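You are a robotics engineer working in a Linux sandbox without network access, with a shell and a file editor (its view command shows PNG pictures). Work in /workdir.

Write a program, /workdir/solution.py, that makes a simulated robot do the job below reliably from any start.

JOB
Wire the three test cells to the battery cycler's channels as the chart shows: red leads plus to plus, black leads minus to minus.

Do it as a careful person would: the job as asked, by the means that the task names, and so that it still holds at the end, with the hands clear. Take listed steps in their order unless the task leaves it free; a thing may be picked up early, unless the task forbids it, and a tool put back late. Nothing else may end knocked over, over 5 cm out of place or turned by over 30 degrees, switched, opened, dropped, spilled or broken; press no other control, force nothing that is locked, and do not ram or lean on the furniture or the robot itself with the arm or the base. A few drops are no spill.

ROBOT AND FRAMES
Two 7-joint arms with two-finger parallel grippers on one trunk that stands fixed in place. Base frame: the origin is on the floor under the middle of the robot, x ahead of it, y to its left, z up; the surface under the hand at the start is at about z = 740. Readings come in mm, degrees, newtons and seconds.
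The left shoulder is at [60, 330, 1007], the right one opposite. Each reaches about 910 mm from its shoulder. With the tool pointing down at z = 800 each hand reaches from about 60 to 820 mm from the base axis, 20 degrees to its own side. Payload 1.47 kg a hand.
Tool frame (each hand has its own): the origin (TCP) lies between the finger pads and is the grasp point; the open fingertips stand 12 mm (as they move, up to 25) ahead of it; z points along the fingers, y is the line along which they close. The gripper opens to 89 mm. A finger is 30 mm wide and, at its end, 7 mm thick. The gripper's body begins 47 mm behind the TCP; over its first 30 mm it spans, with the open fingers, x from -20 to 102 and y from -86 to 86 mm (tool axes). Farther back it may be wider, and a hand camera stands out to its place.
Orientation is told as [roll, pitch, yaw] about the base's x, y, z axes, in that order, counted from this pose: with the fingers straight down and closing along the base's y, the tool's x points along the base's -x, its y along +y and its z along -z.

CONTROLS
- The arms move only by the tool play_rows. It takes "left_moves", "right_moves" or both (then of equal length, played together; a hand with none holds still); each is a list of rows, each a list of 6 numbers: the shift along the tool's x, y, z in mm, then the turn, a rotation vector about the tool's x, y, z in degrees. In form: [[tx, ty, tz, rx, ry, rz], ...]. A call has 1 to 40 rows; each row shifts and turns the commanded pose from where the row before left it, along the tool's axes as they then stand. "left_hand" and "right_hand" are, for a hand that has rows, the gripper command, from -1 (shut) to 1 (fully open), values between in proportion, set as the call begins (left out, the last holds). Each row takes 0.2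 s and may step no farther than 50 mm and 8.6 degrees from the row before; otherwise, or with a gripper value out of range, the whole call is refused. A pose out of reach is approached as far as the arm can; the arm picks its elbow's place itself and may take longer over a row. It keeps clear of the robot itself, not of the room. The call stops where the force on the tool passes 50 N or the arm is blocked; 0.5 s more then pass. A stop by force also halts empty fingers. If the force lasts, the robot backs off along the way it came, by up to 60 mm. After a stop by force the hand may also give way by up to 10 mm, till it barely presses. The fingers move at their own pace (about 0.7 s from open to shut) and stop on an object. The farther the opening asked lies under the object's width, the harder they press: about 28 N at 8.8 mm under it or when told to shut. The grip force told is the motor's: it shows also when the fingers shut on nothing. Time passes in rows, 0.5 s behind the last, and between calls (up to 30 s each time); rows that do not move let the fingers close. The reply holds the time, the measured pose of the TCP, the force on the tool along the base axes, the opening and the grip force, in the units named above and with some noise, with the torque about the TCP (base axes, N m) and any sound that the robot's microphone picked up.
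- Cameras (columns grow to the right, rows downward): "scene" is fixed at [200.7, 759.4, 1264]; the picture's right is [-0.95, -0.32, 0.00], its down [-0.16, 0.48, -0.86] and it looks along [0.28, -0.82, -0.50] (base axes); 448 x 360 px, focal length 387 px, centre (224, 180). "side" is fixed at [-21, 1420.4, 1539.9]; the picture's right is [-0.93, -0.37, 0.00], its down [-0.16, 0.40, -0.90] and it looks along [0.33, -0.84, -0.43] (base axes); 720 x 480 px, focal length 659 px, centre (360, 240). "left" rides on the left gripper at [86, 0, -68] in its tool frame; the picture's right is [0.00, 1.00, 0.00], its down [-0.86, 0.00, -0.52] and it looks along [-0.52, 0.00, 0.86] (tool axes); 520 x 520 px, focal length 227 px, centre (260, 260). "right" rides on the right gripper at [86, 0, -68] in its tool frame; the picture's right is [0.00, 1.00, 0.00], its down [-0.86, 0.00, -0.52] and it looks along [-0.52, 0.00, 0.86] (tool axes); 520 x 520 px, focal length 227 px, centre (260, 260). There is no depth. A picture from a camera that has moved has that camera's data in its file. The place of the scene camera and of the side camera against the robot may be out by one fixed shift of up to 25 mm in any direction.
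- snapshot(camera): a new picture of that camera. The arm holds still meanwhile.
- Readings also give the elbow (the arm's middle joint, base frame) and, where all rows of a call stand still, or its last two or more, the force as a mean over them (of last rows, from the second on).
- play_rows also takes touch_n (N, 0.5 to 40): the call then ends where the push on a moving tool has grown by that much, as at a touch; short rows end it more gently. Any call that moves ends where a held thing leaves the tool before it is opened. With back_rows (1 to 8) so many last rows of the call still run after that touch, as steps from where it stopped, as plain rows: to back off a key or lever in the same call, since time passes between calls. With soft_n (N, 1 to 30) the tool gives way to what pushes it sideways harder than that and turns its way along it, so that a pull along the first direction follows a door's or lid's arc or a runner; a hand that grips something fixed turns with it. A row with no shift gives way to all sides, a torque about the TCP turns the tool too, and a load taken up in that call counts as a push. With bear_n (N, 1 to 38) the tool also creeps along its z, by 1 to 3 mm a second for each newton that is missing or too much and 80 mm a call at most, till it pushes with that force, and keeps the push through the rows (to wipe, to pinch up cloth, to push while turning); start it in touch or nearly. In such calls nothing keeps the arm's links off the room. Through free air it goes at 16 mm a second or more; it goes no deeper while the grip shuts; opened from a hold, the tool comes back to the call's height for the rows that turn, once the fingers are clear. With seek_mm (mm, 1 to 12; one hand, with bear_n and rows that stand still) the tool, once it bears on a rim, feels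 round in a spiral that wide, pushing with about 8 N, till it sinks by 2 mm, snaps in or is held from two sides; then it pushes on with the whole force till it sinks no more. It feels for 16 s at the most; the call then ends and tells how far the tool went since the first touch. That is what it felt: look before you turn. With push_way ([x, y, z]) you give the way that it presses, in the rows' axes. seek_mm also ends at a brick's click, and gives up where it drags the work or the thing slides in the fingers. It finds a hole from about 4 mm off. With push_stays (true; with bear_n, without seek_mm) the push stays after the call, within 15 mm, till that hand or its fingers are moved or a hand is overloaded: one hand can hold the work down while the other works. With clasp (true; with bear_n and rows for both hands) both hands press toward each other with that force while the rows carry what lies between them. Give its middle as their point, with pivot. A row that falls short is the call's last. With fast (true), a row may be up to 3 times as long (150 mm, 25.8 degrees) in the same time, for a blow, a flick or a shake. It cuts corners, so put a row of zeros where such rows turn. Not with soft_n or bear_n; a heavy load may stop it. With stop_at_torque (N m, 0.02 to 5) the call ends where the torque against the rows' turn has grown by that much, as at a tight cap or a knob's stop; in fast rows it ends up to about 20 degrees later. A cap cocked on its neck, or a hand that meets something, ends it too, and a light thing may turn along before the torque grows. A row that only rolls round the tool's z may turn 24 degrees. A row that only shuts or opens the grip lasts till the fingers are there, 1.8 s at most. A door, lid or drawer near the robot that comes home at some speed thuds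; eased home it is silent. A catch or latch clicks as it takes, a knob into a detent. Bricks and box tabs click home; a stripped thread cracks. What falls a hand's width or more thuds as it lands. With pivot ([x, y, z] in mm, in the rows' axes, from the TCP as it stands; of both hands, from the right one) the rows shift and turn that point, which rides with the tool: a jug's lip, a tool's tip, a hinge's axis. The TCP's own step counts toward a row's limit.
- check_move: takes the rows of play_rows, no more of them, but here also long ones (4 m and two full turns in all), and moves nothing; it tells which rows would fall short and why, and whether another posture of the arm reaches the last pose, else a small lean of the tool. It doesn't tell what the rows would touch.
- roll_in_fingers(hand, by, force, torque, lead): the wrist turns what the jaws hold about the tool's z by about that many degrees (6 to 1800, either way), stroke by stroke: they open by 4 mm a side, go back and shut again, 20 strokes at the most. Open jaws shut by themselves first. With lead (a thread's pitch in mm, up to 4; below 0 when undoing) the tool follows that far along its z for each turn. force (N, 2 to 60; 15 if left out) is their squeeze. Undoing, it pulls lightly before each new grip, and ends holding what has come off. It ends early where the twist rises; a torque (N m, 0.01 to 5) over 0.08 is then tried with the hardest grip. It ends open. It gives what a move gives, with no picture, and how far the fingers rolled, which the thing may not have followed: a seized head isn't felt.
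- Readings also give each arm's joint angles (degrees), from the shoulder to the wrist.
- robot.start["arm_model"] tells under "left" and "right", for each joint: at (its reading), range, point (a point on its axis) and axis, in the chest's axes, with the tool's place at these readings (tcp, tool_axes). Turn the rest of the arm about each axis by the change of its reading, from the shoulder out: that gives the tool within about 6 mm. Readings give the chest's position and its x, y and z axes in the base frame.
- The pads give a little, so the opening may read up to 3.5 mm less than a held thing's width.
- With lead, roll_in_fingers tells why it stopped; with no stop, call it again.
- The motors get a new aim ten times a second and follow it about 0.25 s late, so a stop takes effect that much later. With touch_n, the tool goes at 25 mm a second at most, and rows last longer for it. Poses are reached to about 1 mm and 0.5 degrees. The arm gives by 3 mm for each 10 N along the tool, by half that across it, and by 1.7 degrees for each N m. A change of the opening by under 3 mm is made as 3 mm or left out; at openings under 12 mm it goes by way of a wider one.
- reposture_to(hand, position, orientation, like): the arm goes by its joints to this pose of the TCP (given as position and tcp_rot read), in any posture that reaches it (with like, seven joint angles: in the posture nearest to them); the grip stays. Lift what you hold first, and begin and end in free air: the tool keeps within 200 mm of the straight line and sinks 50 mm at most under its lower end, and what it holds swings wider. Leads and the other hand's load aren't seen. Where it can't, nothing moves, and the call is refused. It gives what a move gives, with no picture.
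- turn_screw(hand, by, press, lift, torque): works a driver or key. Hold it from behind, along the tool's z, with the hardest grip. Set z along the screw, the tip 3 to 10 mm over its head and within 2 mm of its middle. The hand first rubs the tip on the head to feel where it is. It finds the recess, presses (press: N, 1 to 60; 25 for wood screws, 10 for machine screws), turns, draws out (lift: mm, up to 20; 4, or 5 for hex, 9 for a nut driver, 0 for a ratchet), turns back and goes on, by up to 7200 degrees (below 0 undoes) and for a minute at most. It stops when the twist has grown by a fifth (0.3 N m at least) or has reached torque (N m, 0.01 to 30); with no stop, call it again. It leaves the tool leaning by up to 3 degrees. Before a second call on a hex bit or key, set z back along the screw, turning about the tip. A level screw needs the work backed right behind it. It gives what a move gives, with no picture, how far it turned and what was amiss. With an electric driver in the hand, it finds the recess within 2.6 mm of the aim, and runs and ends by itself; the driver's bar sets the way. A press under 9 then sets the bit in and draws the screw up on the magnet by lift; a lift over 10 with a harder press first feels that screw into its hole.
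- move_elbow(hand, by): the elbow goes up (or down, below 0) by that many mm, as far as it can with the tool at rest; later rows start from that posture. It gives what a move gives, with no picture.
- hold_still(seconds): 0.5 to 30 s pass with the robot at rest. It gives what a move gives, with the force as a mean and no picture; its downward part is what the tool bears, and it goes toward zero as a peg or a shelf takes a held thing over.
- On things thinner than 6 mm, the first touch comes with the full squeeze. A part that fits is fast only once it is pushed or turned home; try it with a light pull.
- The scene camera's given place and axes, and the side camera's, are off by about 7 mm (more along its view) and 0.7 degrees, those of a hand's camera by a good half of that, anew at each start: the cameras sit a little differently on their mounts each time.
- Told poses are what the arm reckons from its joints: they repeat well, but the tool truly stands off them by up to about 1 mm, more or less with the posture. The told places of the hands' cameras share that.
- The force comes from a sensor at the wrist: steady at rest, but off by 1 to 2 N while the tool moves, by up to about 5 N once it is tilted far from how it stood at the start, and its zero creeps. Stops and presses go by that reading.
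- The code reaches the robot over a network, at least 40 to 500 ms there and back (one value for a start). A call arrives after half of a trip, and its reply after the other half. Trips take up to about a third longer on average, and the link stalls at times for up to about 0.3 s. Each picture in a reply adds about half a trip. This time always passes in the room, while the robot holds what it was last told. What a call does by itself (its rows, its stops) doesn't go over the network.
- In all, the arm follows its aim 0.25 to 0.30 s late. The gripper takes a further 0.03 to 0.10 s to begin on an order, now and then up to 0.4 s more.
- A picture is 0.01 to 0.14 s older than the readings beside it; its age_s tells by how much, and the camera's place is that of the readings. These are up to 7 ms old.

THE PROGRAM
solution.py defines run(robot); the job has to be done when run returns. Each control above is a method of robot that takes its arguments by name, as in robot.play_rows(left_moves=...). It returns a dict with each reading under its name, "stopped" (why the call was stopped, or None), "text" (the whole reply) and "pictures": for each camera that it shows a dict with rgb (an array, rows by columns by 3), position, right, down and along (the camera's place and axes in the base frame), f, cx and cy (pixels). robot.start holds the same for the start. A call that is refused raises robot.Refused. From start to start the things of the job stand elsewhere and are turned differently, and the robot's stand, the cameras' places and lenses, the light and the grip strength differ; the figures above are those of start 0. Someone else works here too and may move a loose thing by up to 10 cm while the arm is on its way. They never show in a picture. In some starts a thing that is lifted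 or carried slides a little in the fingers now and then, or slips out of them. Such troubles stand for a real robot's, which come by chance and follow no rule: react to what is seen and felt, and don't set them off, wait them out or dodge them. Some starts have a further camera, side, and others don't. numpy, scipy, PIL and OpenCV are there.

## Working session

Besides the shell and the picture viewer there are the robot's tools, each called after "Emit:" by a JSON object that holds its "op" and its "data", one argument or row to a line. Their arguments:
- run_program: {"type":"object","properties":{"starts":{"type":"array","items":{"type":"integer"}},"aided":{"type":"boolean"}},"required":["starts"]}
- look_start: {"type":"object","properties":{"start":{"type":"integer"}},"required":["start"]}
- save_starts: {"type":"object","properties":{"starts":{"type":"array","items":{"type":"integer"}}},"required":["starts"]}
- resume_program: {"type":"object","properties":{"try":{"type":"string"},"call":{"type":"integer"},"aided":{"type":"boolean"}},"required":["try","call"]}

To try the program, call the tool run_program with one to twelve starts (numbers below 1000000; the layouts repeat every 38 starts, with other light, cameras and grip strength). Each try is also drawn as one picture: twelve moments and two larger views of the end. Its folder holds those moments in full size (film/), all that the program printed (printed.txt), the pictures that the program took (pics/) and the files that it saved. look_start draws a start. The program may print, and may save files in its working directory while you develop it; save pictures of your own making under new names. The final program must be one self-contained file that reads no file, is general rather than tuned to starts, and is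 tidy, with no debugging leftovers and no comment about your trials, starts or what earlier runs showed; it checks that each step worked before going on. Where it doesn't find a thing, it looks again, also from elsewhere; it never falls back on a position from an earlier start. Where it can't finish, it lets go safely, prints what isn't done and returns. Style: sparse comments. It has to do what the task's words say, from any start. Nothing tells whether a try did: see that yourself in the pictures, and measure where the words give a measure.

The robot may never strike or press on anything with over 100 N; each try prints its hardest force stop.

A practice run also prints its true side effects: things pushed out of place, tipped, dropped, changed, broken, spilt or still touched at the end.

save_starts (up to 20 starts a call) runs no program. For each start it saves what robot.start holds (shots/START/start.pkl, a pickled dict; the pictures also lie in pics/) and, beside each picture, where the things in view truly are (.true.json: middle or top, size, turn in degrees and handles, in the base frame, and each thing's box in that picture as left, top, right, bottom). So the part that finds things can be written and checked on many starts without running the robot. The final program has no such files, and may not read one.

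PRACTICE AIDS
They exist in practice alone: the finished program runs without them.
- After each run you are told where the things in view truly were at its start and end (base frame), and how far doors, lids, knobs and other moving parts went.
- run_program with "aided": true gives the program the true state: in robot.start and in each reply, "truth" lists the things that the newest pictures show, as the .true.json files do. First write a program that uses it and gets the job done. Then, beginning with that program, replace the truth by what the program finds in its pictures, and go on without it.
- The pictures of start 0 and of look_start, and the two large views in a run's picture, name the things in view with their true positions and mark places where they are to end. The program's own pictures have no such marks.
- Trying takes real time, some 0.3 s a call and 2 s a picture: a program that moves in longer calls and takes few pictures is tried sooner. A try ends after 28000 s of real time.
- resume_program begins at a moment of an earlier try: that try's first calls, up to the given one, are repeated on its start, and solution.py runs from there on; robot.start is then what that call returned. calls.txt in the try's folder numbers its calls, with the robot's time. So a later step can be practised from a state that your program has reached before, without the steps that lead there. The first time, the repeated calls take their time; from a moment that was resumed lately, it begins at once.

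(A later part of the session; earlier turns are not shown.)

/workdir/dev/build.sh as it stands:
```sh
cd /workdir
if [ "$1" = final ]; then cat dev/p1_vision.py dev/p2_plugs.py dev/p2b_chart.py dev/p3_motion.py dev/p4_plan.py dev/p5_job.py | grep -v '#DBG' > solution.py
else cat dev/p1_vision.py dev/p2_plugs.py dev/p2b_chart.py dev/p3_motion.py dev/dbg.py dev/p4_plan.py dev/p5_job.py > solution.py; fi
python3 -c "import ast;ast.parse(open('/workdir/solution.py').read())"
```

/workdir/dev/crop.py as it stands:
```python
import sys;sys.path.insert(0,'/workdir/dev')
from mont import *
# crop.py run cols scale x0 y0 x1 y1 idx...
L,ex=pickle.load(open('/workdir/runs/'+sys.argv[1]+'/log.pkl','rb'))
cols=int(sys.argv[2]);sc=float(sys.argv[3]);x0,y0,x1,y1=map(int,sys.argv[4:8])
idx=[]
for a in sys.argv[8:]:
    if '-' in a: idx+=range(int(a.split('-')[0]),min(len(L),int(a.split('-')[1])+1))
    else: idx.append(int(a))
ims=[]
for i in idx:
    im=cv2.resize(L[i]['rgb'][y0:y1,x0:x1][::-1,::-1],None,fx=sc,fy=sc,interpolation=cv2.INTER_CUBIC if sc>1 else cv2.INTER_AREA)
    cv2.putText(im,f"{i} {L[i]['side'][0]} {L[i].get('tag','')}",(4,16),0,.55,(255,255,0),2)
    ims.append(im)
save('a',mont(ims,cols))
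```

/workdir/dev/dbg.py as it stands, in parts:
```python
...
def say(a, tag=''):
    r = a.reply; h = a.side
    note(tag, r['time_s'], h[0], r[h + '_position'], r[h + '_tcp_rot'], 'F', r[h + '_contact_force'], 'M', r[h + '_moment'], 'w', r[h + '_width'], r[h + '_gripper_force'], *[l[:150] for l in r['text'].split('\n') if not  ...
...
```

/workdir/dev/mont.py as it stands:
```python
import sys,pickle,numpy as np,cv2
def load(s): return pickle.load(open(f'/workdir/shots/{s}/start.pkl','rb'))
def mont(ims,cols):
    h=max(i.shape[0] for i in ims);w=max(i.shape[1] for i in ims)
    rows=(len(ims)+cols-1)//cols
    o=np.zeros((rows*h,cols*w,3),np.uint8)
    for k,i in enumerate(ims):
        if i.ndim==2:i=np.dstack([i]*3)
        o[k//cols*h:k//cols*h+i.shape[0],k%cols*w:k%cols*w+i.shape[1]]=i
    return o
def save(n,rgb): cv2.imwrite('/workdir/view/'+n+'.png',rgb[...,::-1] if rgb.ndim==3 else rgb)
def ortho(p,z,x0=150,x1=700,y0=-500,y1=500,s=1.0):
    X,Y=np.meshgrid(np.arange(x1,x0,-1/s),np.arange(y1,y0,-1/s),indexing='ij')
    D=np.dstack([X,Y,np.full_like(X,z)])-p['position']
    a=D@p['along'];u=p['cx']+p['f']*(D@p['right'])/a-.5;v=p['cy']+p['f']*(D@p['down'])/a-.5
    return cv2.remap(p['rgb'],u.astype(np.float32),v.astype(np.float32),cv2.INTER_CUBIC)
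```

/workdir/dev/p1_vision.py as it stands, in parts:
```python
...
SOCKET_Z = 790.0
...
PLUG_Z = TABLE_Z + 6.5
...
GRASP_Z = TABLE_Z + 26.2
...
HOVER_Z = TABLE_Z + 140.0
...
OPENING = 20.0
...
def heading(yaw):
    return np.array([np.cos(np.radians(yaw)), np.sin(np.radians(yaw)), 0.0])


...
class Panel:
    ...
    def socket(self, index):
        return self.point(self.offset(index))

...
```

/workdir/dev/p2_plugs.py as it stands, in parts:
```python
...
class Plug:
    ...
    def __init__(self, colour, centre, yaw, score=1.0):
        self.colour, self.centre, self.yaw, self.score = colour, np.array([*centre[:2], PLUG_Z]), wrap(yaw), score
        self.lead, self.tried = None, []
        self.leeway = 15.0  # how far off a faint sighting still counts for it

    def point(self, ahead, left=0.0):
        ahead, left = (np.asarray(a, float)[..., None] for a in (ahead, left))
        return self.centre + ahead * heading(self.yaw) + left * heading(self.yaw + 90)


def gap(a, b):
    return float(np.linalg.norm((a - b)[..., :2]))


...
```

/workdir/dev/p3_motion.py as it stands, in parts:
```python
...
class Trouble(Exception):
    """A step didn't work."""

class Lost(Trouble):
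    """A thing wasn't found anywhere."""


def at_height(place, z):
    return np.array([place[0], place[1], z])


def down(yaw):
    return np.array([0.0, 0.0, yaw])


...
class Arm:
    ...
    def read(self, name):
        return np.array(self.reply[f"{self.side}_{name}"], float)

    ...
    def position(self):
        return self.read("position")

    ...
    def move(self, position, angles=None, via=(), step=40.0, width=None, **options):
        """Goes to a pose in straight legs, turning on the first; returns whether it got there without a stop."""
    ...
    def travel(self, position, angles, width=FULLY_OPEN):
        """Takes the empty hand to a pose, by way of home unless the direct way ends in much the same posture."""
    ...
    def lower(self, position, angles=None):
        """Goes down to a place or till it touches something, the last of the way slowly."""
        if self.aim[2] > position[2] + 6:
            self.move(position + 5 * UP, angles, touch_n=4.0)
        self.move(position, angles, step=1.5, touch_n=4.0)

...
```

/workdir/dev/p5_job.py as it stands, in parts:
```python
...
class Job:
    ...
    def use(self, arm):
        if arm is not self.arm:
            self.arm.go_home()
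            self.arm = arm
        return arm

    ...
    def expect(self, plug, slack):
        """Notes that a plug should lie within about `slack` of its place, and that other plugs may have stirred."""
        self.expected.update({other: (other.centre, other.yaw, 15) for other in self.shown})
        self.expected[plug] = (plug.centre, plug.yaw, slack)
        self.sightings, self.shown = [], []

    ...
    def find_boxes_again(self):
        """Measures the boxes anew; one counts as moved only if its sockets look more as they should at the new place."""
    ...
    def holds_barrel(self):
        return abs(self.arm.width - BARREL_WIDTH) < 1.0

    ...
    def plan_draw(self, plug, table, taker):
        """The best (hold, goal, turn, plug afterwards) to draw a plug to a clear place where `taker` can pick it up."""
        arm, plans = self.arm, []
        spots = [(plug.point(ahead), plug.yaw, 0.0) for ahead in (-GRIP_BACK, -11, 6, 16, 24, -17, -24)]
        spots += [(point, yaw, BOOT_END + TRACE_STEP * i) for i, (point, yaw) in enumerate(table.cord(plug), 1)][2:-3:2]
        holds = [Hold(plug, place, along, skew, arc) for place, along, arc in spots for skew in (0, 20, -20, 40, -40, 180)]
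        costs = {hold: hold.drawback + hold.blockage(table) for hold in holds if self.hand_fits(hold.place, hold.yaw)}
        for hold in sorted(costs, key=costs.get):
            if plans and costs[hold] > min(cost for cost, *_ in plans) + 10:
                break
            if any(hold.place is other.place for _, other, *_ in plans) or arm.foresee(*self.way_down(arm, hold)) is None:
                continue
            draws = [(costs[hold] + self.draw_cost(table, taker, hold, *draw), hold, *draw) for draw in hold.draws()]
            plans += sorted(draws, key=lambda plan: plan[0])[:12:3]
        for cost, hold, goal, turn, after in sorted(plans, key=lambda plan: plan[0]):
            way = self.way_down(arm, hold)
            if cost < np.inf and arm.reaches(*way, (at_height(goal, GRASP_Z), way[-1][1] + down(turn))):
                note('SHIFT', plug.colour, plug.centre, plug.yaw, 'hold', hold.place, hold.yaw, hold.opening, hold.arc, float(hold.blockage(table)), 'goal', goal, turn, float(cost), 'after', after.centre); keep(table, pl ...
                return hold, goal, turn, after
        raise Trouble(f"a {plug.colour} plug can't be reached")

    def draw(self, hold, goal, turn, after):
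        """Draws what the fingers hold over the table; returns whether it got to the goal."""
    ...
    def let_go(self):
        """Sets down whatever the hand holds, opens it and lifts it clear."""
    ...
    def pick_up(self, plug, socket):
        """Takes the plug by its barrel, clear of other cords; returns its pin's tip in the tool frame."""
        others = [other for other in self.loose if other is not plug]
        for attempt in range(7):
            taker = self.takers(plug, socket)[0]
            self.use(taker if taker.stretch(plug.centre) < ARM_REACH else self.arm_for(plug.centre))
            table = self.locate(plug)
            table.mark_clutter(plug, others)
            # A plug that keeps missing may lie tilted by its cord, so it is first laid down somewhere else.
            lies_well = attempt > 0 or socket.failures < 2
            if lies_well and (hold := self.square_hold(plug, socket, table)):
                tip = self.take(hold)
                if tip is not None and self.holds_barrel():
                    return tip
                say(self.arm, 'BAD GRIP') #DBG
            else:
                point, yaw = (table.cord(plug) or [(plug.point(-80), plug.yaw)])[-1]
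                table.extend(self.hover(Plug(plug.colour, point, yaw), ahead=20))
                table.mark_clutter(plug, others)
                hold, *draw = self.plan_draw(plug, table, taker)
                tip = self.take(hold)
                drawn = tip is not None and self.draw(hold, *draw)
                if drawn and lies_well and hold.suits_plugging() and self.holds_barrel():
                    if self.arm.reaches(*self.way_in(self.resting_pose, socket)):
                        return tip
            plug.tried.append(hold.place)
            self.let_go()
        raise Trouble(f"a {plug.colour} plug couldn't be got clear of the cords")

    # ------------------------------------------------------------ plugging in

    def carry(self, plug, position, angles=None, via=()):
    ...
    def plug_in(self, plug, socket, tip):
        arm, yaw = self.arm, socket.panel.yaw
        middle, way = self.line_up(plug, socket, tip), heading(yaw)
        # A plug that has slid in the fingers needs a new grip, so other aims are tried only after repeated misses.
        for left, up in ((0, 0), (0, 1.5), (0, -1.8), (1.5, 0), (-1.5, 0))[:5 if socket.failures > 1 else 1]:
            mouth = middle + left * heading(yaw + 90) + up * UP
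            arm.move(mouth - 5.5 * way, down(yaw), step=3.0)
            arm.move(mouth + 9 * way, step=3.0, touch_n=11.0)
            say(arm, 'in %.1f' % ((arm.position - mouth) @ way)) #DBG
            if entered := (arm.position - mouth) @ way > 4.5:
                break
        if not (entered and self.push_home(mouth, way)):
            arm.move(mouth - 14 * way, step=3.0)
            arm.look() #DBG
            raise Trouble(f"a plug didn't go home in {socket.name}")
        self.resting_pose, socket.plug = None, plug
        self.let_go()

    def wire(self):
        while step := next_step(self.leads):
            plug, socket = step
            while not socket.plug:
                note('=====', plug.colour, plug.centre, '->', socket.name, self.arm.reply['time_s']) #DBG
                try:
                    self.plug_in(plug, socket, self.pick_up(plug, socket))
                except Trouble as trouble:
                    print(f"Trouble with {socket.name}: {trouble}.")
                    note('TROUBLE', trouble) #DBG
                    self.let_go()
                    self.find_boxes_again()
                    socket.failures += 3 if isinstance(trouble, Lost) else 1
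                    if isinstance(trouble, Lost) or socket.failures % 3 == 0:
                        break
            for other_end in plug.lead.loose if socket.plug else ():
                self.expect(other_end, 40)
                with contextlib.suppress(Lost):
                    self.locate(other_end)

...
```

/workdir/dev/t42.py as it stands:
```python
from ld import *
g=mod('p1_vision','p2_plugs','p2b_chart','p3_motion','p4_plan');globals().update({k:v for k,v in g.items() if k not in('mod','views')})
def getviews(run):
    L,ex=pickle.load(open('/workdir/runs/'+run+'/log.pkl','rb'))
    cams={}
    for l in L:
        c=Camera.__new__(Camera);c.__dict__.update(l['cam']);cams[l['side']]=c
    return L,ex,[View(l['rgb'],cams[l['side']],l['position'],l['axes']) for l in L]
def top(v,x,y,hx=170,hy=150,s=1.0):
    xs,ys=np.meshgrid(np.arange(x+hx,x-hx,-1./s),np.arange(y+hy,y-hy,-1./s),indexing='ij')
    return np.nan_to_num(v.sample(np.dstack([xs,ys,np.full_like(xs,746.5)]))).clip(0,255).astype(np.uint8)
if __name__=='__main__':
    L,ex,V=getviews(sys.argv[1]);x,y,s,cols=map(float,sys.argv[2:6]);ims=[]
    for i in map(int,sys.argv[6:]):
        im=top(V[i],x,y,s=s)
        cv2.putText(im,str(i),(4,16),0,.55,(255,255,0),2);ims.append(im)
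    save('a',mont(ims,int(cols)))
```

View /workdir/view/a.png

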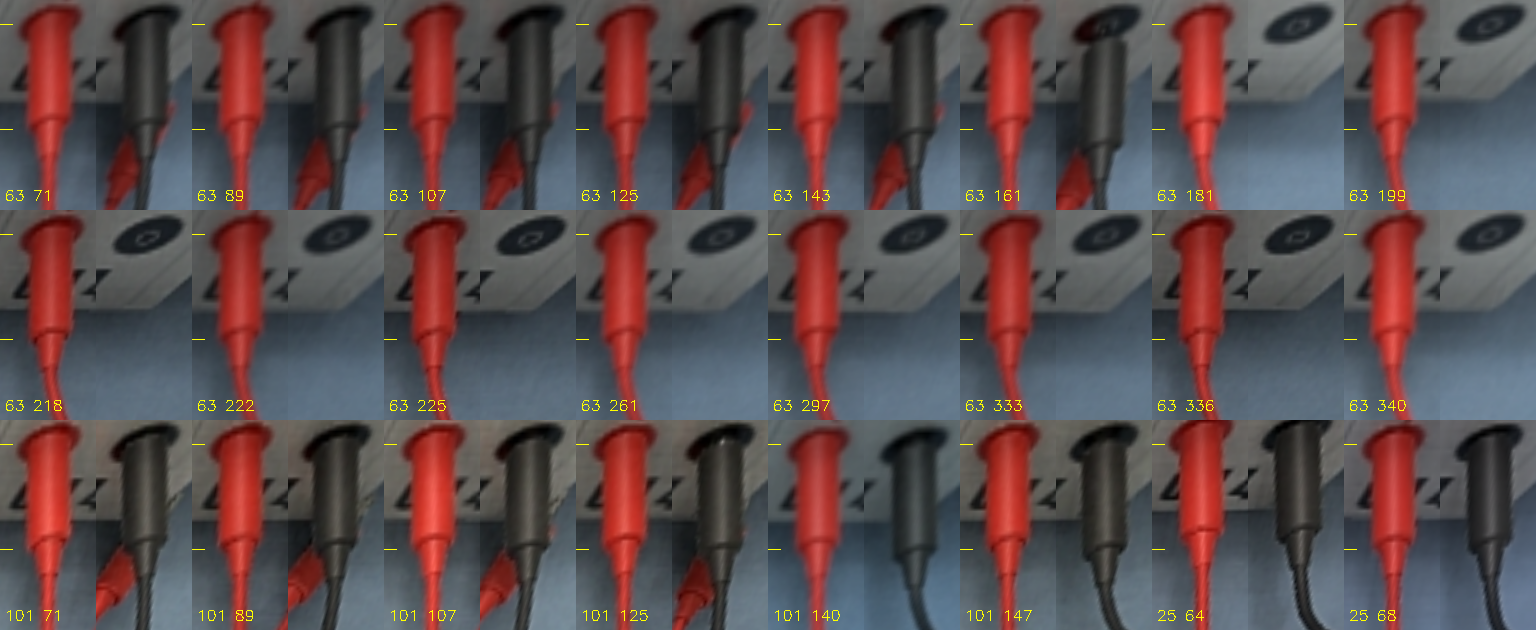

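```bash
cd /workdir/dev; cp p5_job.py p5_v2.bak; cp p2_plugs.py p2_v2.bak; cp p3_motion.py p3_v2.bak; cp p4_plan.py p4_v2.bak; python3 - <<'E'
import re
def sub(f,a,b):
    s=open(f).read(); assert s.count(a)==1,(f,a,s.count(a)); open(f,'w').write(s.replace(a,b))
sub('p3_motion.py','''class Lost(Trouble):
    """A thing wasn't found anywhere."""
''','''class Lost(Trouble):
    """A plug wasn't found anywhere."""


class Trapped(Trouble):
    """A plug lies where the fingers can't get at it, and can't be drawn out."""
''')
sub('p2_plugs.py','''        self.lead, self.tried = None, []
''','''        self.lead, self.tried = None, []
        self.origin = None  # the arm that took it up, and its pose there
''')
sub('p5_job.py','''        raise Trouble(f"a {plug.colour} plug can't be reached")''','''        raise Trapped(f"a {plug.colour} plug can't be reached")''')
sub('p5_job.py','''        others = [other for other in self.loose if other is not plug]
        for attempt in range(7):
''','''        others, tugs = [other for other in self.loose if other is not plug], 0
        for attempt in range(7):
''')
sub('p5_job.py','''                drawn = tip is not None and self.draw(hold, *draw)
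''','''                drawn = tip is not None and self.draw(hold, *draw)
                tugs += tip is not None and not drawn
''')
sub('p5_job.py','''            self.let_go()
        raise Trouble(f"a {plug.colour} plug couldn't be got clear of the cords")
''','''            self.let_go()
            if tugs == 2:  # more might work another plug loose
                break
        raise Trapped(f"a {plug.colour} plug couldn't be got clear of the cords")
''')
sub('p5_job.py','''        self.resting_pose, socket.plug = None, plug
        self.let_go()
''','''        plug.origin, self.resting_pose, socket.plug = (arm, self.resting_pose), None, plug
        self.let_go()

    def unplug(self, socket):
        """Pulls a plug out again and lays it back where it came from, which also unwinds its cord from others."""
        plug, way = socket.plug, heading(socket.panel.yaw)
        arm, resting_pose = plug.origin
        grip = at_height(socket.point(20), SOCKET_Z + GRASP_Z - PLUG_Z)
        if self.use(arm).travel(at_height(grip, HOVER_Z), down(socket.panel.yaw), OPENING + 2):
            arm.lower(grip)
            say(arm, 'unplug down') #DBG
            arm.grip(0)
            say(arm, 'unplug held') #DBG
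            if self.holds_barrel() and arm.position[2] < grip[2] + 3:
                arm.move(arm.position - 32 * way, arm.angles, step=3.0)
                say(arm, 'unplug pulled') #DBG
                if self.holds_barrel() and (grip - arm.position) @ way > 25:
                    self.resting_pose, socket.plug = resting_pose, None
                    self.expect(plug, 25)
        self.let_go()
''')
sub('p5_job.py','''                    self.find_boxes_again()
                    socket.failures +=''','''                    self.find_boxes_again()
                    if isinstance(trouble, Trapped) and self.filled:
                        self.unplug(min(self.filled, key=lambda other: gap(other.point(40), plug.centre)))
                    socket.failures +=''')
E
cd ..; sh dev/build.sh
```

```text
(no output)
```

Emit:
{"op": "run_program", "data": {
  "starts": [25,63,101],
  "aided": true
}}

```text
start 25: the program ran to its end; ended at 801 s after 535 calls; force stops 0; side effects: none; picture: runs/028_start25/film.png
truly, at the start (base frame, mm): red test lead middle [384.0, 316.0, 743.0]; red banana plug middle [520.0, 257.0, 746.0], turned -124.0 degrees; red banana plug middle [491.0, 214.0, 746.0], turned -124.0 degrees; black test lead middle [314.0, 170.0, 743.0]; black banana plug middle [454.0, 119.0, 746.0], turned -120.0 degrees; black banana plug middle [428.0, 74.0, 746.0], turned -120.0 degrees; red test lead middle [297.0, -45.0, 743.0]; red banana plug middle [444.0, -24.0, 746.0], turned -92.0 degrees; red banana plug middle [443.0, -76.0, 746.0], turned -92.0 degrees; black test lead middle [345.0, -174.0, 743.0]; black banana plug middle [483.0, -120.0, 746.0], turned -79.0 degrees; black banana plug middle [493.0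, -171.0, 746.0], turned -79.0 degrees; red test lead middle [334.0, -306.0, 744.0]; red banana plug middle [471.0, -251.0, 746.0], turned -82.0 degrees; red banana plug middle [484.0, -302.0, 746.0], turned -79.0 degrees; black test lead middle [314.0, -335.0, 743.0]
truly, at the end (base frame, mm): red test lead middle [456.0, 127.0, 764.0]; red banana plug middle [554.0, 44.0, 790.0], turned -92.0 degrees; red banana plug middle [606.0, 164.0, 790.0], turned -73.0 degrees; black test lead middle [451.0, 85.0, 762.0]; black banana plug middle [617.0, 128.0, 790.0], turned -73.0 degrees; black banana plug middle [553.0, 6.0, 790.0], turned -92.0 degrees; red test lead middle [456.0, 65.0, 769.0]; red banana plug middle [583.0, 236.0, 790.0], turned -73.0 degrees; red banana plug middle [550.0, -108.0, 790.0], turned -92.0 degrees; black test lead middle [473.0, 26.0, 775.0]; black banana plug middle [549.0, -146.0, 790.0], turned -92.0 degrees; black banana plug middle [595.0, 200.0, 790.0], turned -72.0 degrees; red test lead middle [420.0, -296.0, 764.0]; red banana plug middle [547.0, -184.0, 790.0], turned -92.0 degrees; red banana plug middle [559.0, -400.0, 790.0], turned -86.0 degrees; black test lead middle [421.0, -332.0, 763.0]
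Trouble with cell D +: a red plug couldn't be got clear of the cords.
All three cells are wired.
shifts 7 alarms 0 bad 0 pics 86 margin 97

start 63: the program ran to its end; ended at 1176 s after 700 calls; force stops 0; side effects: none; picture: runs/028_start63/film.png
truly, at the start (base frame, mm): red test lead middle [384.0, 316.0, 743.0]; red banana plug middle [520.0, 257.0, 746.0], turned -124.0 degrees; red banana plug middle [491.0, 214.0, 746.0], turned -124.0 degrees; black test lead middle [314.0, 170.0, 743.0]; black banana plug middle [454.0, 119.0, 746.0], turned -120.0 degrees; black banana plug middle [428.0, 74.0, 746.0], turned -120.0 degrees; red test lead middle [297.0, -45.0, 743.0]; red banana plug middle [444.0, -24.0, 746.0], turned -92.0 degrees; red banana plug middle [443.0, -76.0, 746.0], turned -92.0 degrees; black test lead middle [345.0, -174.0, 743.0]; black banana plug middle [483.0, -120.0, 746.0], turned -79.0 degrees; black banana plug middle [493.0, -171.0, 746.0], turned -79.0 degrees; red test lead middle [334.0, -306.0, 744.0]; red banana plug middle [471.0, -251.0, 746.0], turned -82.0 degrees; red banana plug middle [484.0, -302.0, 746.0], turned -79.0 degrees; black test lead middle [314.0, -335.0, 743.0]
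truly, at the end (base frame, mm): red test lead middle [453.0, 101.0, 763.0]; red banana plug middle [554.0, 44.0, 790.0], turned -92.0 degrees; red banana plug middle [606.0, 164.0, 790.0], turned -73.0 degrees; black test lead middle [450.0, 84.0, 763.0]; black banana plug middle [618.0, 128.0, 790.0], turned -73.0 degrees; black banana plug middle [553.0, 6.0, 790.0], turned -92.0 degrees; red test lead middle [456.0, 65.0, 770.0]; red banana plug middle [583.0, 236.0, 790.0], turned -72.0 degrees; red banana plug middle [550.0, -108.0, 790.0], turned -92.0 degrees; black test lead middle [472.0, 25.0, 774.0]; black banana plug middle [549.0, -146.0, 790.0], turned -92.0 degrees; black banana plug middle [595.0, 200.0, 790.0], turned -72.0 degrees; red test lead middle [419.0, -298.0, 764.0]; red banana plug middle [548.0, -184.0, 790.0], turned -91.0 degrees; red banana plug middle [559.0, -400.0, 790.0], turned -86.0 degrees; black test lead middle [422.0, -334.0, 762.0]
Trouble with cell D +: a red plug couldn't be got clear of the cords.
Trouble with CH 4 -: a plug didn't go home in CH 4 -.
Trouble with CH 4 -: a plug didn't go home in CH 4 -.
Trouble with CH 4 -: a plug didn't go home in CH 4 -.
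All three cells are wired.
shifts 9 alarms 0 bad 0 pics 111 margin 103

start 101: the program ran to its end; ended at 964 s after 518 calls; force stops 0; side effects: none; picture: runs/028_start101/film.png
truly, at the start (base frame, mm): red test lead middle [384.0, 316.0, 743.0]; red banana plug middle [520.0, 257.0, 746.0], turned -124.0 degrees; red banana plug middle [491.0, 214.0, 746.0], turned -124.0 degrees; black test lead middle [314.0, 170.0, 743.0]; black banana plug middle [454.0, 119.0, 746.0], turned -120.0 degrees; black banana plug middle [428.0, 74.0, 746.0], turned -120.0 degrees; red test lead middle [297.0, -45.0, 743.0]; red banana plug middle [444.0, -24.0, 746.0], turned -92.0 degrees; red banana plug middle [443.0, -76.0, 746.0], turned -92.0 degrees; black test lead middle [345.0, -174.0, 743.0]; black banana plug middle [483.0, -120.0, 746.0], turned -79.0 degrees; black banana plug middle [493.0, -171.0, 746.0], turned -79.0 degrees; red test lead middle [334.0, -306.0, 744.0]; red banana plug middle [471.0, -251.0, 746.0], turned -82.0 degrees; red banana plug middle [484.0, -302.0, 746.0], turned -79.0 degrees; black test lead middle [314.0, -335.0, 743.0]
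truly, at the end (base frame, mm): red test lead middle [457.0, 128.0, 764.0]; red banana plug middle [554.0, 44.0, 790.0], turned -92.0 degrees; red banana plug middle [606.0, 164.0, 790.0], turned -73.0 degrees; black test lead middle [451.0, 84.0, 762.0]; black banana plug middle [618.0, 128.0, 790.0], turned -73.0 degrees; black banana plug middle [553.0, 6.0, 790.0], turned -92.0 degrees; red test lead middle [456.0, 65.0, 769.0]; red banana plug middle [583.0, 236.0, 790.0], turned -72.0 degrees; red banana plug middle [550.0, -108.0, 790.0], turned -92.0 degrees; black test lead middle [472.0, 25.0, 774.0]; black banana plug middle [549.0, -146.0, 790.0], turned -92.0 degrees; black banana plug middle [595.0, 200.0, 790.0], turned -73.0 degrees; red test lead middle [420.0, -301.0, 763.0]; red banana plug middle [547.0, -184.0, 790.0], turned -92.0 degrees; red banana plug middle [559.0, -400.0, 790.0], turned -86.0 degrees; black test lead middle [420.0, -338.0, 765.0]
Trouble with cell D +: a red plug couldn't be got clear of the cords.
All three cells are wired.
shifts 6 alarms 0 bad 0 pics 83 margin 98
```

```bash
cd /workdir; for s in 25 63 101; do echo "--- $s"; sed -n '/-> cell D +/,$p' runs/028_start$s/notes.txt | grep -v "^AGAIN\|^REFIT\|face_view\|find_boxes\|^home\|^risen" | cut -c1-170 | head -$([ $s = 63 ] && echo 130 || echo 0); grep unplug runs/028_start$s/notes.txt | cut -c1-170; done
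```

```text
--- 25
unplug down 613.3 r [536.3, -221.2, 810.5] [0.0, 0.0, -2.5] F [-0.6, 0.0, 0.1] M [0.02, -0.08, 0.0] w 21.6 0.0
unplug held 614.3 r [536.3, -220.8, 810.6] [0.1, 0.0, -2.3] F [-0.6, 2.6, 0.1] M [0.05, -0.1, 0.09] w 13.0 27.5
unplug pulled 617.1 r [504.1, -220.3, 811.5] [0.0, 0.0, -2.4] F [-0.5, -0.1, -0.1] M [0.04, -0.07, 0.0] w 13.0 28.2 heard: pop
--- 63
===== red [ 514.6 -295.4  746.5] -> cell D + 538.2
[pic 53 right hover t=541]
moved red [ 514.6 -295.4  746.5] [ 543.  -243.4  746.5] -44.6 81.1
[pic 54 right hover t=545]
at red [ 543.9 -246.4  746.5] -41.2 blocked 651.1 158.3
[pic 55 right hover t=549]
SHIFT red [ 543.9 -246.4  746.5] -41.2 hold [ 481.4 -213.9  746.5] -5.2 14.0 72.0 175.4 goal [ 410.7 -284.6  746.5] 0.0 277.8 after [ 479.9 -264.8  746.5]
down 556.9 r [482.0, -212.8, 769.2] [-0.1, 0.0, -5.2] F [-0.2, -1.1, 0.3] M [0.11, -0.03, -0.01] w 13.9 0.1 stopped in row 4 (right hand): the force on the tool changed b
[pic 56 right hover t=564]
at red [ 544.5 -243.8  746.5] -27.4 blocked 756.5 163.2
[pic 57 right hover t=568]
SHIFT red [ 544.5 -243.8  746.5] -27.4 hold [ 459.8 -214.7  746.5] 8.6 14.0 92.0 223.5 goal [ 389.8 -335.9  746.5] 0.0 345.9 after [ 468.9 -288.8  746.5]
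down 575.4 r [459.8, -214.4, 769.8] [-0.3, -0.4, 8.8] F [0.8, -0.6, 1.6] M [0.09, -0.1, 0.0] w 13.6 0.0 stopped in row 5 (right hand): the force on the tool changed by as
[pic 58 right hover t=582]
at red [ 543.3 -245.2  746.5] -36.6 blocked 705.5 155.3
[pic 59 right hover t=589]
SHIFT red [ 543.3 -245.2  746.5] -36.6 hold [ 416.2 -241.4  746.5] 27.4 24.9 142.0 164.7 goal [ 346.2 -362.7  746.5] 0.0 286.1 after [ 468.2 -290.   746.5]
down 596.4 r [416.2, -241.9, 765.5] [0.2, 0.0, 27.3] F [0.3, -0.3, -0.9] M [0.04, 0.03, 0.0] w 24.5 0.1
held 597.8 r [416.1, -241.9, 765.5] [0.2, 0.0, 27.4] F [0.3, -0.4, -0.9] M [0.02, 0.02, 0.0] w 3.7 28.0
drawn 600.6 r [411.4, -257.0, 776.1] [0.1, -0.7, 27.3] F [2.6, 0.5, -0.1] M [0.09, -0.07, -0.02] w 3.7 27.6 stopped in row 1 (right hand): the force on the tool changed b
[pic 60 right hover t=616]
at red [ 542.2 -245.9  746.5] -33.0 blocked 648.5 263.9
[pic 61 right hover t=619]
SHIFT red [ 542.2 -245.9  746.5] -33.0 hold [ 413.8 -246.9  746.5] 36.0 14.0 142.0 165.4 goal [ 343.8 -368.1  746.5] 0.0 402.4 after [ 464.7 -293.6  746.5]
down 626.5 r [414.3, -246.7, 765.8] [0.1, -0.1, 36.0] F [0.2, -0.7, -0.8] M [0.1, 0.01, -0.01] w 13.6 0.1
held 627.6 r [414.3, -246.7, 765.8] [0.1, -0.1, 36.0] F [0.3, -0.9, -0.8] M [0.11, 0.0, -0.01] w 3.1 27.9
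drawn 630.4 r [410.3, -258.6, 775.5] [-0.1, -0.6, 35.9] F [3.1, 0.4, -0.5] M [0.09, -0.04, -0.02] w 3.1 28.0 stopped in row 1 (right hand): the force on the tool changed 
TROUBLE a red plug couldn't be got clear of the cords
unplug down 679.4 r [540.2, -221.4, 809.2] [-0.1, -0.3, -1.6] F [0.5, -0.6, -0.7] M [0.07, 0.05, -0.01] w 21.8 0.1
unplug held 680.7 r [540.0, -221.8, 809.2] [-0.2, -0.3, -1.7] F [-0.3, -1.7, -0.9] M [0.06, 0.05, -0.04] w 12.9 28.0
unplug pulled 683.7 r [508.5, -220.5, 809.4] [-0.5, -0.6, -1.6] F [0.6, -0.7, -0.9] M [0.09, 0.06, -0.01] w 12.9 27.8 heard: pop
===== red [ 542.2 -245.9  746.5] -> cell D + 706.7
[pic 68 right hover t=710]
moved red [ 542.2 -245.9  746.5] [ 536.3 -272.5  746.5] 23.8 99.4
at red [ 536.3 -272.5  746.5] 23.8 blocked 0.0 195.9
[pic 69 right hover t=714]
SHIFT red [ 536.3 -272.5  746.5] 23.8 hold [ 514.3 -282.2  746.5] 23.8 20.0 0.0 0.0 goal [ 474.3 -282.2  746.5] -11.8 70.6 after [ 497.8 -277.2  746.5]
down 721.3 r [514.1, -282.7, 766.9] [-0.2, -0.1, 23.8] F [0.3, -1.0, -0.7] M [0.13, 0.03, 0.0] w 20.1 0.1
held 722.4 r [514.1, -282.7, 767.0] [-0.2, -0.2, 23.8] F [0.3, -1.0, -0.8] M [0.14, 0.04, 0.0] w 12.9 27.4
drawn 725.7 r [473.7, -282.0, 773.3] [-0.1, -0.2, 11.9] F [0.5, -0.6, -1.0] M [0.09, 0.04, -0.01] w 12.9 27.9
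[pic 70 right hover t=738]
at red [ 497.3 -269.6  746.5] 41.9 blocked 0.0 0.0
down 745.9 r [495.3, -272.8, 766.1] [0.0, 0.0, 42.0] F [0.4, -0.4, -0.9] M [0.06, 0.04, 0.0] w 19.7 0.0
held 747.0 r [495.4, -272.8, 766.2] [0.0, 0.0, 42.0] F [0.4, -0.5, -0.8] M [0.07, 0.05, -0.01] w 12.9 28.1
[pic 71 right line_up t=760]
bore [-0.4  0.1  0. ] tip [-38.5   0.   19.7]
in 8.1 763.2 r [541.0, -401.1, 810.4] [0.0, 0.2, 3.5] F [-4.2, -1.6, 1.3] M [0.09, 0.02, -0.03] w 12.9 27.7
push 24 20.1 765.2 r [553.0, -400.4, 809.7] [0.0, 0.6, 3.6] F [-9.0, -2.0, 1.5] M [0.06, 0.09, -0.02] w 12.9 28.0 heard: snap
push 27 20.6 766.1 r [553.5, -400.4, 809.8] [-0.1, 0.7, 3.6] F [-16.4, -2.1, 4.2] M [0.05, 0.1, 0.0] w 12.9 28.0
===== black [ 502.7 -382.   746.5] -> CH 4 - 770.9
[pic 72 right hover t=774]
moved black [ 502.7 -382.   746.5] [ 523.4 -384.4  746.5] -25.9 97.6
at black [ 523.4 -384.4  746.5] -25.9 blocked 256.2 520.0
[pic 73 right hover t=778]
SHIFT black [ 523.4 -384.4  746.5] -25.9 hold [ 501.8 -373.9  746.5] -25.9 20.0 0.0 4.6 goal [ 474.3 -326.3  746.5] 13.9 34.3 after [ 497.8 -331.3  746.5]
down 785.2 r [502.0, -373.6, 766.7] [0.0, 0.0, -25.7] F [0.3, -0.1, -0.7] M [-0.01, 0.04, 0.0] w 19.7 0.1
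held 786.3 r [502.0, -373.6, 766.7] [0.0, 0.0, -25.7] F [0.3, -0.2, -1.1] M [0.02, 0.03, 0.0] w 12.9 27.7
drawn 790.2 r [473.5, -326.6, 773.5] [-0.2, -0.2, -11.7] F [0.3, -0.3, -1.3] M [0.03, 0.03, -0.01] w 12.9 28.1
[pic 74 right hover t=803]
at black [ 497.  -331.5  746.5] -8.4 blocked 0.0 0.0
down 810.3 r [493.3, -331.5, 765.9] [-0.1, -0.1, -8.1] F [0.1, -0.4, -1.2] M [0.04, 0.0, 0.01] w 19.7 0.1
held 811.5 r [493.3, -331.3, 765.9] [-0.1, -0.1, -8.1] F [0.1, -0.4, -1.2] M [0.04, 0.0, 0.01] w 12.9 27.8
[pic 75 right line_up t=824]
bore [-0.2  0.7  0. ] tip [-38.7   0.   19.4]
in 2.6 826.9 r [522.8, -221.2, 810.9] [-0.1, -0.1, -1.4] F [-1.3, -0.5, 0.2] M [0.0, 0.0, 0.0] w 12.9 28.1 stopped in row 5 (right hand): the force on the tool changed by
[pic 76 right plug_in t=830]
TROUBLE a plug didn't go home in CH 4 -
===== black [ 497.  -331.5  746.5] -> CH 4 - 873.3
[pic 81 right hover t=876]
at black [ 497.8 -331.6  746.5] -5.2 blocked 0.0 0.0
down 883.0 r [494.5, -331.5, 766.3] [0.0, -0.2, -5.3] F [0.2, -0.2, -0.6] M [0.03, 0.01, 0.01] w 19.7 0.1
held 884.1 r [494.1, -331.9, 766.2] [0.0, -0.1, -5.1] F [0.4, -0.3, -0.6] M [0.03, 0.05, 0.0] w 12.9 28.1
[pic 82 right line_up t=896]
bore [-0.5  0.2  0. ] tip [-38.7   0.   19.7]
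in 2.2 899.6 r [522.9, -221.1, 810.7] [-0.4, 0.4, -1.2] F [-0.1, -0.6, -0.4] M [0.04, 0.01, 0.0] w 12.9 28.0 stopped in row 5 (right hand): the force on the tool changed 
[pic 83 right plug_in t=903]
TROUBLE a plug didn't go home in CH 4 -
===== black [ 497.8 -331.6  746.5] -> CH 4 - 946.5
[pic 88 right hover t=950]
[pic 89 right hover t=954]
SHIFT black [ 497.  -330.   746.5] -3.9 hold [ 493.  -329.7  746.5] -3.9 20.0 0.0 0.0 goal [ 485.8 -302.7  746.5] 0.0 2.7 after [ 489.8 -303.   746.5]
down 961.5 r [493.3, -330.2, 766.0] [-0.1, 0.1, -3.8] F [0.0, -0.2, -0.9] M [0.02, -0.02, 0.01] w 19.7 0.0
held 962.6 r [493.3, -330.2, 766.0] [0.0, 0.1, -3.8] F [0.0, -0.2, -0.8] M [0.03, -0.02, 0.01] w 12.9 27.6
drawn 965.5 r [486.0, -303.2, 772.3] [-0.1, 0.1, -3.7] F [0.4, -0.4, -0.7] M [0.04, 0.04, 0.0] w 12.9 27.8
[pic 90 right hover t=978]
at black [ 490.3 -303.5  746.5] 7.5 blocked 0.0 0.0
down 984.9 r [486.6, -303.9, 766.1] [0.0, -0.2, 7.5] F [0.4, -0.3, -0.8] M [0.02, 0.04, 0.01] w 20.4 0.0
held 986.0 r [486.7, -303.8, 766.2] [0.0, -0.2, 7.5] F [0.3, -0.4, -0.8] M [0.04, 0.03, 0.01] w 12.9 27.6
[pic 91 right line_up t=997]
bore [-0.3  0.6  0. ] tip [-38.6   0.   19.7]
in 1.4 1000.4 r [521.9, -220.6, 810.5] [-0.2, 0.2, -1.4] F [0.0, -0.3, -1.0] M [0.02, -0.01, 0.01] w 12.9 28.2 stopped in row 5 (right hand): the force on the tool change
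in 2.2 1003.6 r [522.7, -220.5, 811.9] [-0.2, 0.1, -1.4] F [-0.3, -0.8, -0.5] M [0.04, 0.0, 0.0] w 12.9 28.2 stopped in row 5 (right hand): the force on the tool changed 
in 1.5 1006.8 r [522.0, -220.5, 807.7] [0.6, 0.3, -1.7] F [-1.1, -0.7, -1.2] M [0.05, 0.05, 0.0] w 12.9 28.3 stopped in row 5 (right hand): the force on the tool changed 
in 1.8 1009.9 r [522.3, -219.9, 811.4] [-0.4, -0.6, -1.6] F [-1.1, -0.6, 0.8] M [-0.05, -0.04, -0.01] w 12.9 27.9 stopped in row 5 (right hand): the force on the tool cha
in 1.1 1013.2 r [521.6, -221.7, 810.0] [0.0, 0.5, -1.4] F [0.5, -0.5, -1.2] M [0.05, 0.05, 0.01] w 12.9 27.6 stopped in row 5 (right hand): the force on the tool changed 
[pic 92 right plug_in t=1016]
TROUBLE a plug didn't go home in CH 4 -
===== black [ 490.3 -303.5  746.5] -> CH 4 - 1057.9
[pic 97 right hover t=1061]
[pic 98 right hover t=1064]
SHIFT black [ 491.1 -304.4  746.5] 10.0 hold [ 487.2 -305.1  746.5] 10.0 20.0 0.0 0.0 goal [ 448.5 -294.8  746.5] 0.0 7.5 after [ 452.5 -294.1  746.5]
down 1072.4 r [486.8, -306.0, 765.4] [0.1, -0.2, 10.2] F [0.2, 0.3, -1.0] M [-0.06, 0.02, 0.01] w 19.7 0.1
held 1073.6 r [486.9, -305.8, 765.5] [0.1, -0.2, 10.2] F [0.2, 0.3, -0.9] M [-0.06, 0.01, 0.01] w 12.9 27.7
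drawn 1076.9 r [447.5, -295.3, 772.0] [0.1, -0.3, 10.2] F [0.5, 0.2, -0.9] M [-0.03, 0.05, 0.0] w 12.9 27.8
[pic 99 right hover t=1090]
at black [ 454.  -293.4  746.5] 14.8 blocked 0.0 0.0
down 1096.7 r [450.7, -294.5, 765.9] [0.1, -0.3, 14.8] F [0.1, -0.4, -0.8] M [0.04, -0.01, 0.01] w 19.7 0.1
held 1097.8 r [450.8, -294.6, 765.9] [0.1, -0.3, 14.8] F [0.1, -0.3, -0.7] M [0.03, -0.02, 0.0] w 12.9 28.2
[pic 100 right line_up t=1110]
bore [-0.9  0.6  0. ] tip [-38.4   0.   19.4]
in 2.2 1112.6 r [522.8, -220.4, 811.1] [-0.3, -0.1, -1.3] F [-1.7, -0.7, 1.4] M [-0.06, -0.02, -0.03] w 12.9 27.9 stopped in row 5 (right hand): the force on the tool cha
in 6.4 1115.7 r [527.0, -221.3, 811.7] [0.2, 0.1, -1.8] F [-6.5, -1.4, 2.8] M [-0.1, -0.02, -0.06] w 12.9 27.7
push 24 14.7 1117.5 r [535.3, -221.6, 807.8] [0.0, 1.1, -1.7] F [-18.4, -2.1, 1.3] M [-0.07, 0.16, -0.09] w 12.9 28.2
push 27 16.3 1118.4 r [536.9, -221.9, 807.6] [0.0, 1.2, -1.7] F [-20.4, -2.6, 2.5] M [-0.05, 0.16, -0.1] w 12.9 27.9
push 30 22.0 1119.3 r [542.6, -222.1, 807.3] [0.0, 1.3, -1.7] F [-12.1, -0.6, -3.1] M [-0.05, 0.23, -0.02] w 12.9 27.8 heard: snap
unplug down 679.4 r [540.2, -221.4, 809.2] [-0.1, -0.3, -1.6] F [0.5, -0.6, -0.7] M [0.07, 0.05, -0.01] w 21.8 0.1
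unplug held 680.7 r [540.0, -221.8, 809.2] [-0.2, -0.3, -1.7] F [-0.3, -1.7, -0.9] M [0.06, 0.05, -0.04] w 12.9 28.0
unplug pulled 683.7 r [508.5, -220.5, 809.4] [-0.5, -0.6, -1.6] F [0.6, -0.7, -0.9] M [0.09, 0.06, -0.01] w 12.9 27.8 heard: pop
--- 101
unplug down 731.1 r [538.8, -220.2, 808.7] [0.0, 0.1, -1.8] F [-0.2, -0.2, 0.2] M [0.03, -0.05, 0.0] w 21.6 0.2
unplug held 732.4 r [538.8, -221.7, 808.9] [-0.1, 0.1, -2.0] F [-1.2, -2.7, 0.5] M [-0.02, -0.05, -0.06] w 12.8 24.6
unplug pulled 735.5 r [506.9, -219.9, 808.7] [0.0, 0.0, -1.8] F [0.1, -0.2, 0.0] M [0.04, -0.02, 0.0] w 12.8 25.8 heard: pop
```

```bash
cd /workdir/dev; python3 crop.py 028_start63 5 3 200 150 320 330 71 75 76 82 83 91 92 100 52 45; cp ../view/a.png ../view/b.png; python3 t42.py 028_start63 450 -310 1.3 4 72 73 74 81 89 90 98 99; cat pinv.py | head -50
```

```text
import sys;sys.path.insert(0,'/workdir/dev')
from ik import *
def chain(q):
    A=np.eye(3);t=np.zeros(3);ax=[];pt=[]
    for i in range(7):
        ax.append(A@m['axis'][i]);pt.append(A@m['point'][i]+t+C)
        Ri=R.from_rotvec(m['axis'][i]*(q[i]-m['at'][i]),degrees=True).as_matrix()
        t=t+A@(m['point'][i]-Ri@m['point'][i]);A=A@Ri
    P=A@m['tcp']+t+C
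    J=np.array([np.r_[np.cross(a,P-p)/1000,a] for a,p in zip(ax,pt)]).T
    return P,A@m['tool_axes'].T,J,pt[3]
def follow(q,p1,a1,a0,n=30,gain=0.0,trace=None,soft=0):
    q=np.array(q,float);p0=chain(q)[0];a0=np.array(a0,float);a1=np.array(a1,float)
    for k in range(1,n+1):
        p=p0+(np.array(p1)-p0)*k/n;a=a0+(a1-a0)*k/n
        Tg=R.from_euler('xyz',a,degrees=True).as_matrix()@np.diag([-1.,1,-1])
        for it in range(6):
            P,A,J,el=chain(q)
            e=np.r_[(p-P)/1000,R.from_matrix(Tg@A.T).as_rotvec()]
            if np.abs(e).max()<2e-4: break
            free=np.ones(7)
            for _ in range(3):
                Jf=J*free
                d=np.degrees(Jf.T@np.linalg.solve(Jf@Jf.T+1e-5*np.eye(6),e))
                over=((q+d>m['range'][:,1])|(q+d<m['range'][:,0]))&(free>0)&((np.abs(q-m['range'][:,0])<.01)|(np.abs(q-m['range'][:,1])<.01))
                if not over.any():break
                free[over]=0
            q=np.clip(q+np.clip(d,-15,15),m['range'][:,0],m['range'][:,1])
        if trace is not None: trace.append(np.r_[q,el,np.abs(e).max()])
    return q,chain(q)[3]
if __name__=='__main__':
    import re
    for f in ('runs/015_start3/printed.txt','runs/016_start17/printed.txt'):
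        prev=None
        for l in open('/workdir/'+f):
            v=re.findall(r'\[([-\d. ]+)\]',l)
            if len(v)<4 or ' l [' not in l: continue
            p,a,q,el=[np.array(x.split(),float) for x in v[:4]]
            if prev is not None and not l.startswith(('repost','elbow','zeros','still')):
                qq,e=follow(prev[2],p,a,prev[1])
                print(l[:8].ljust(8),p,'true',q,el[1],'pred',qq,e[1].round())
            prev=(p,a,q)
```

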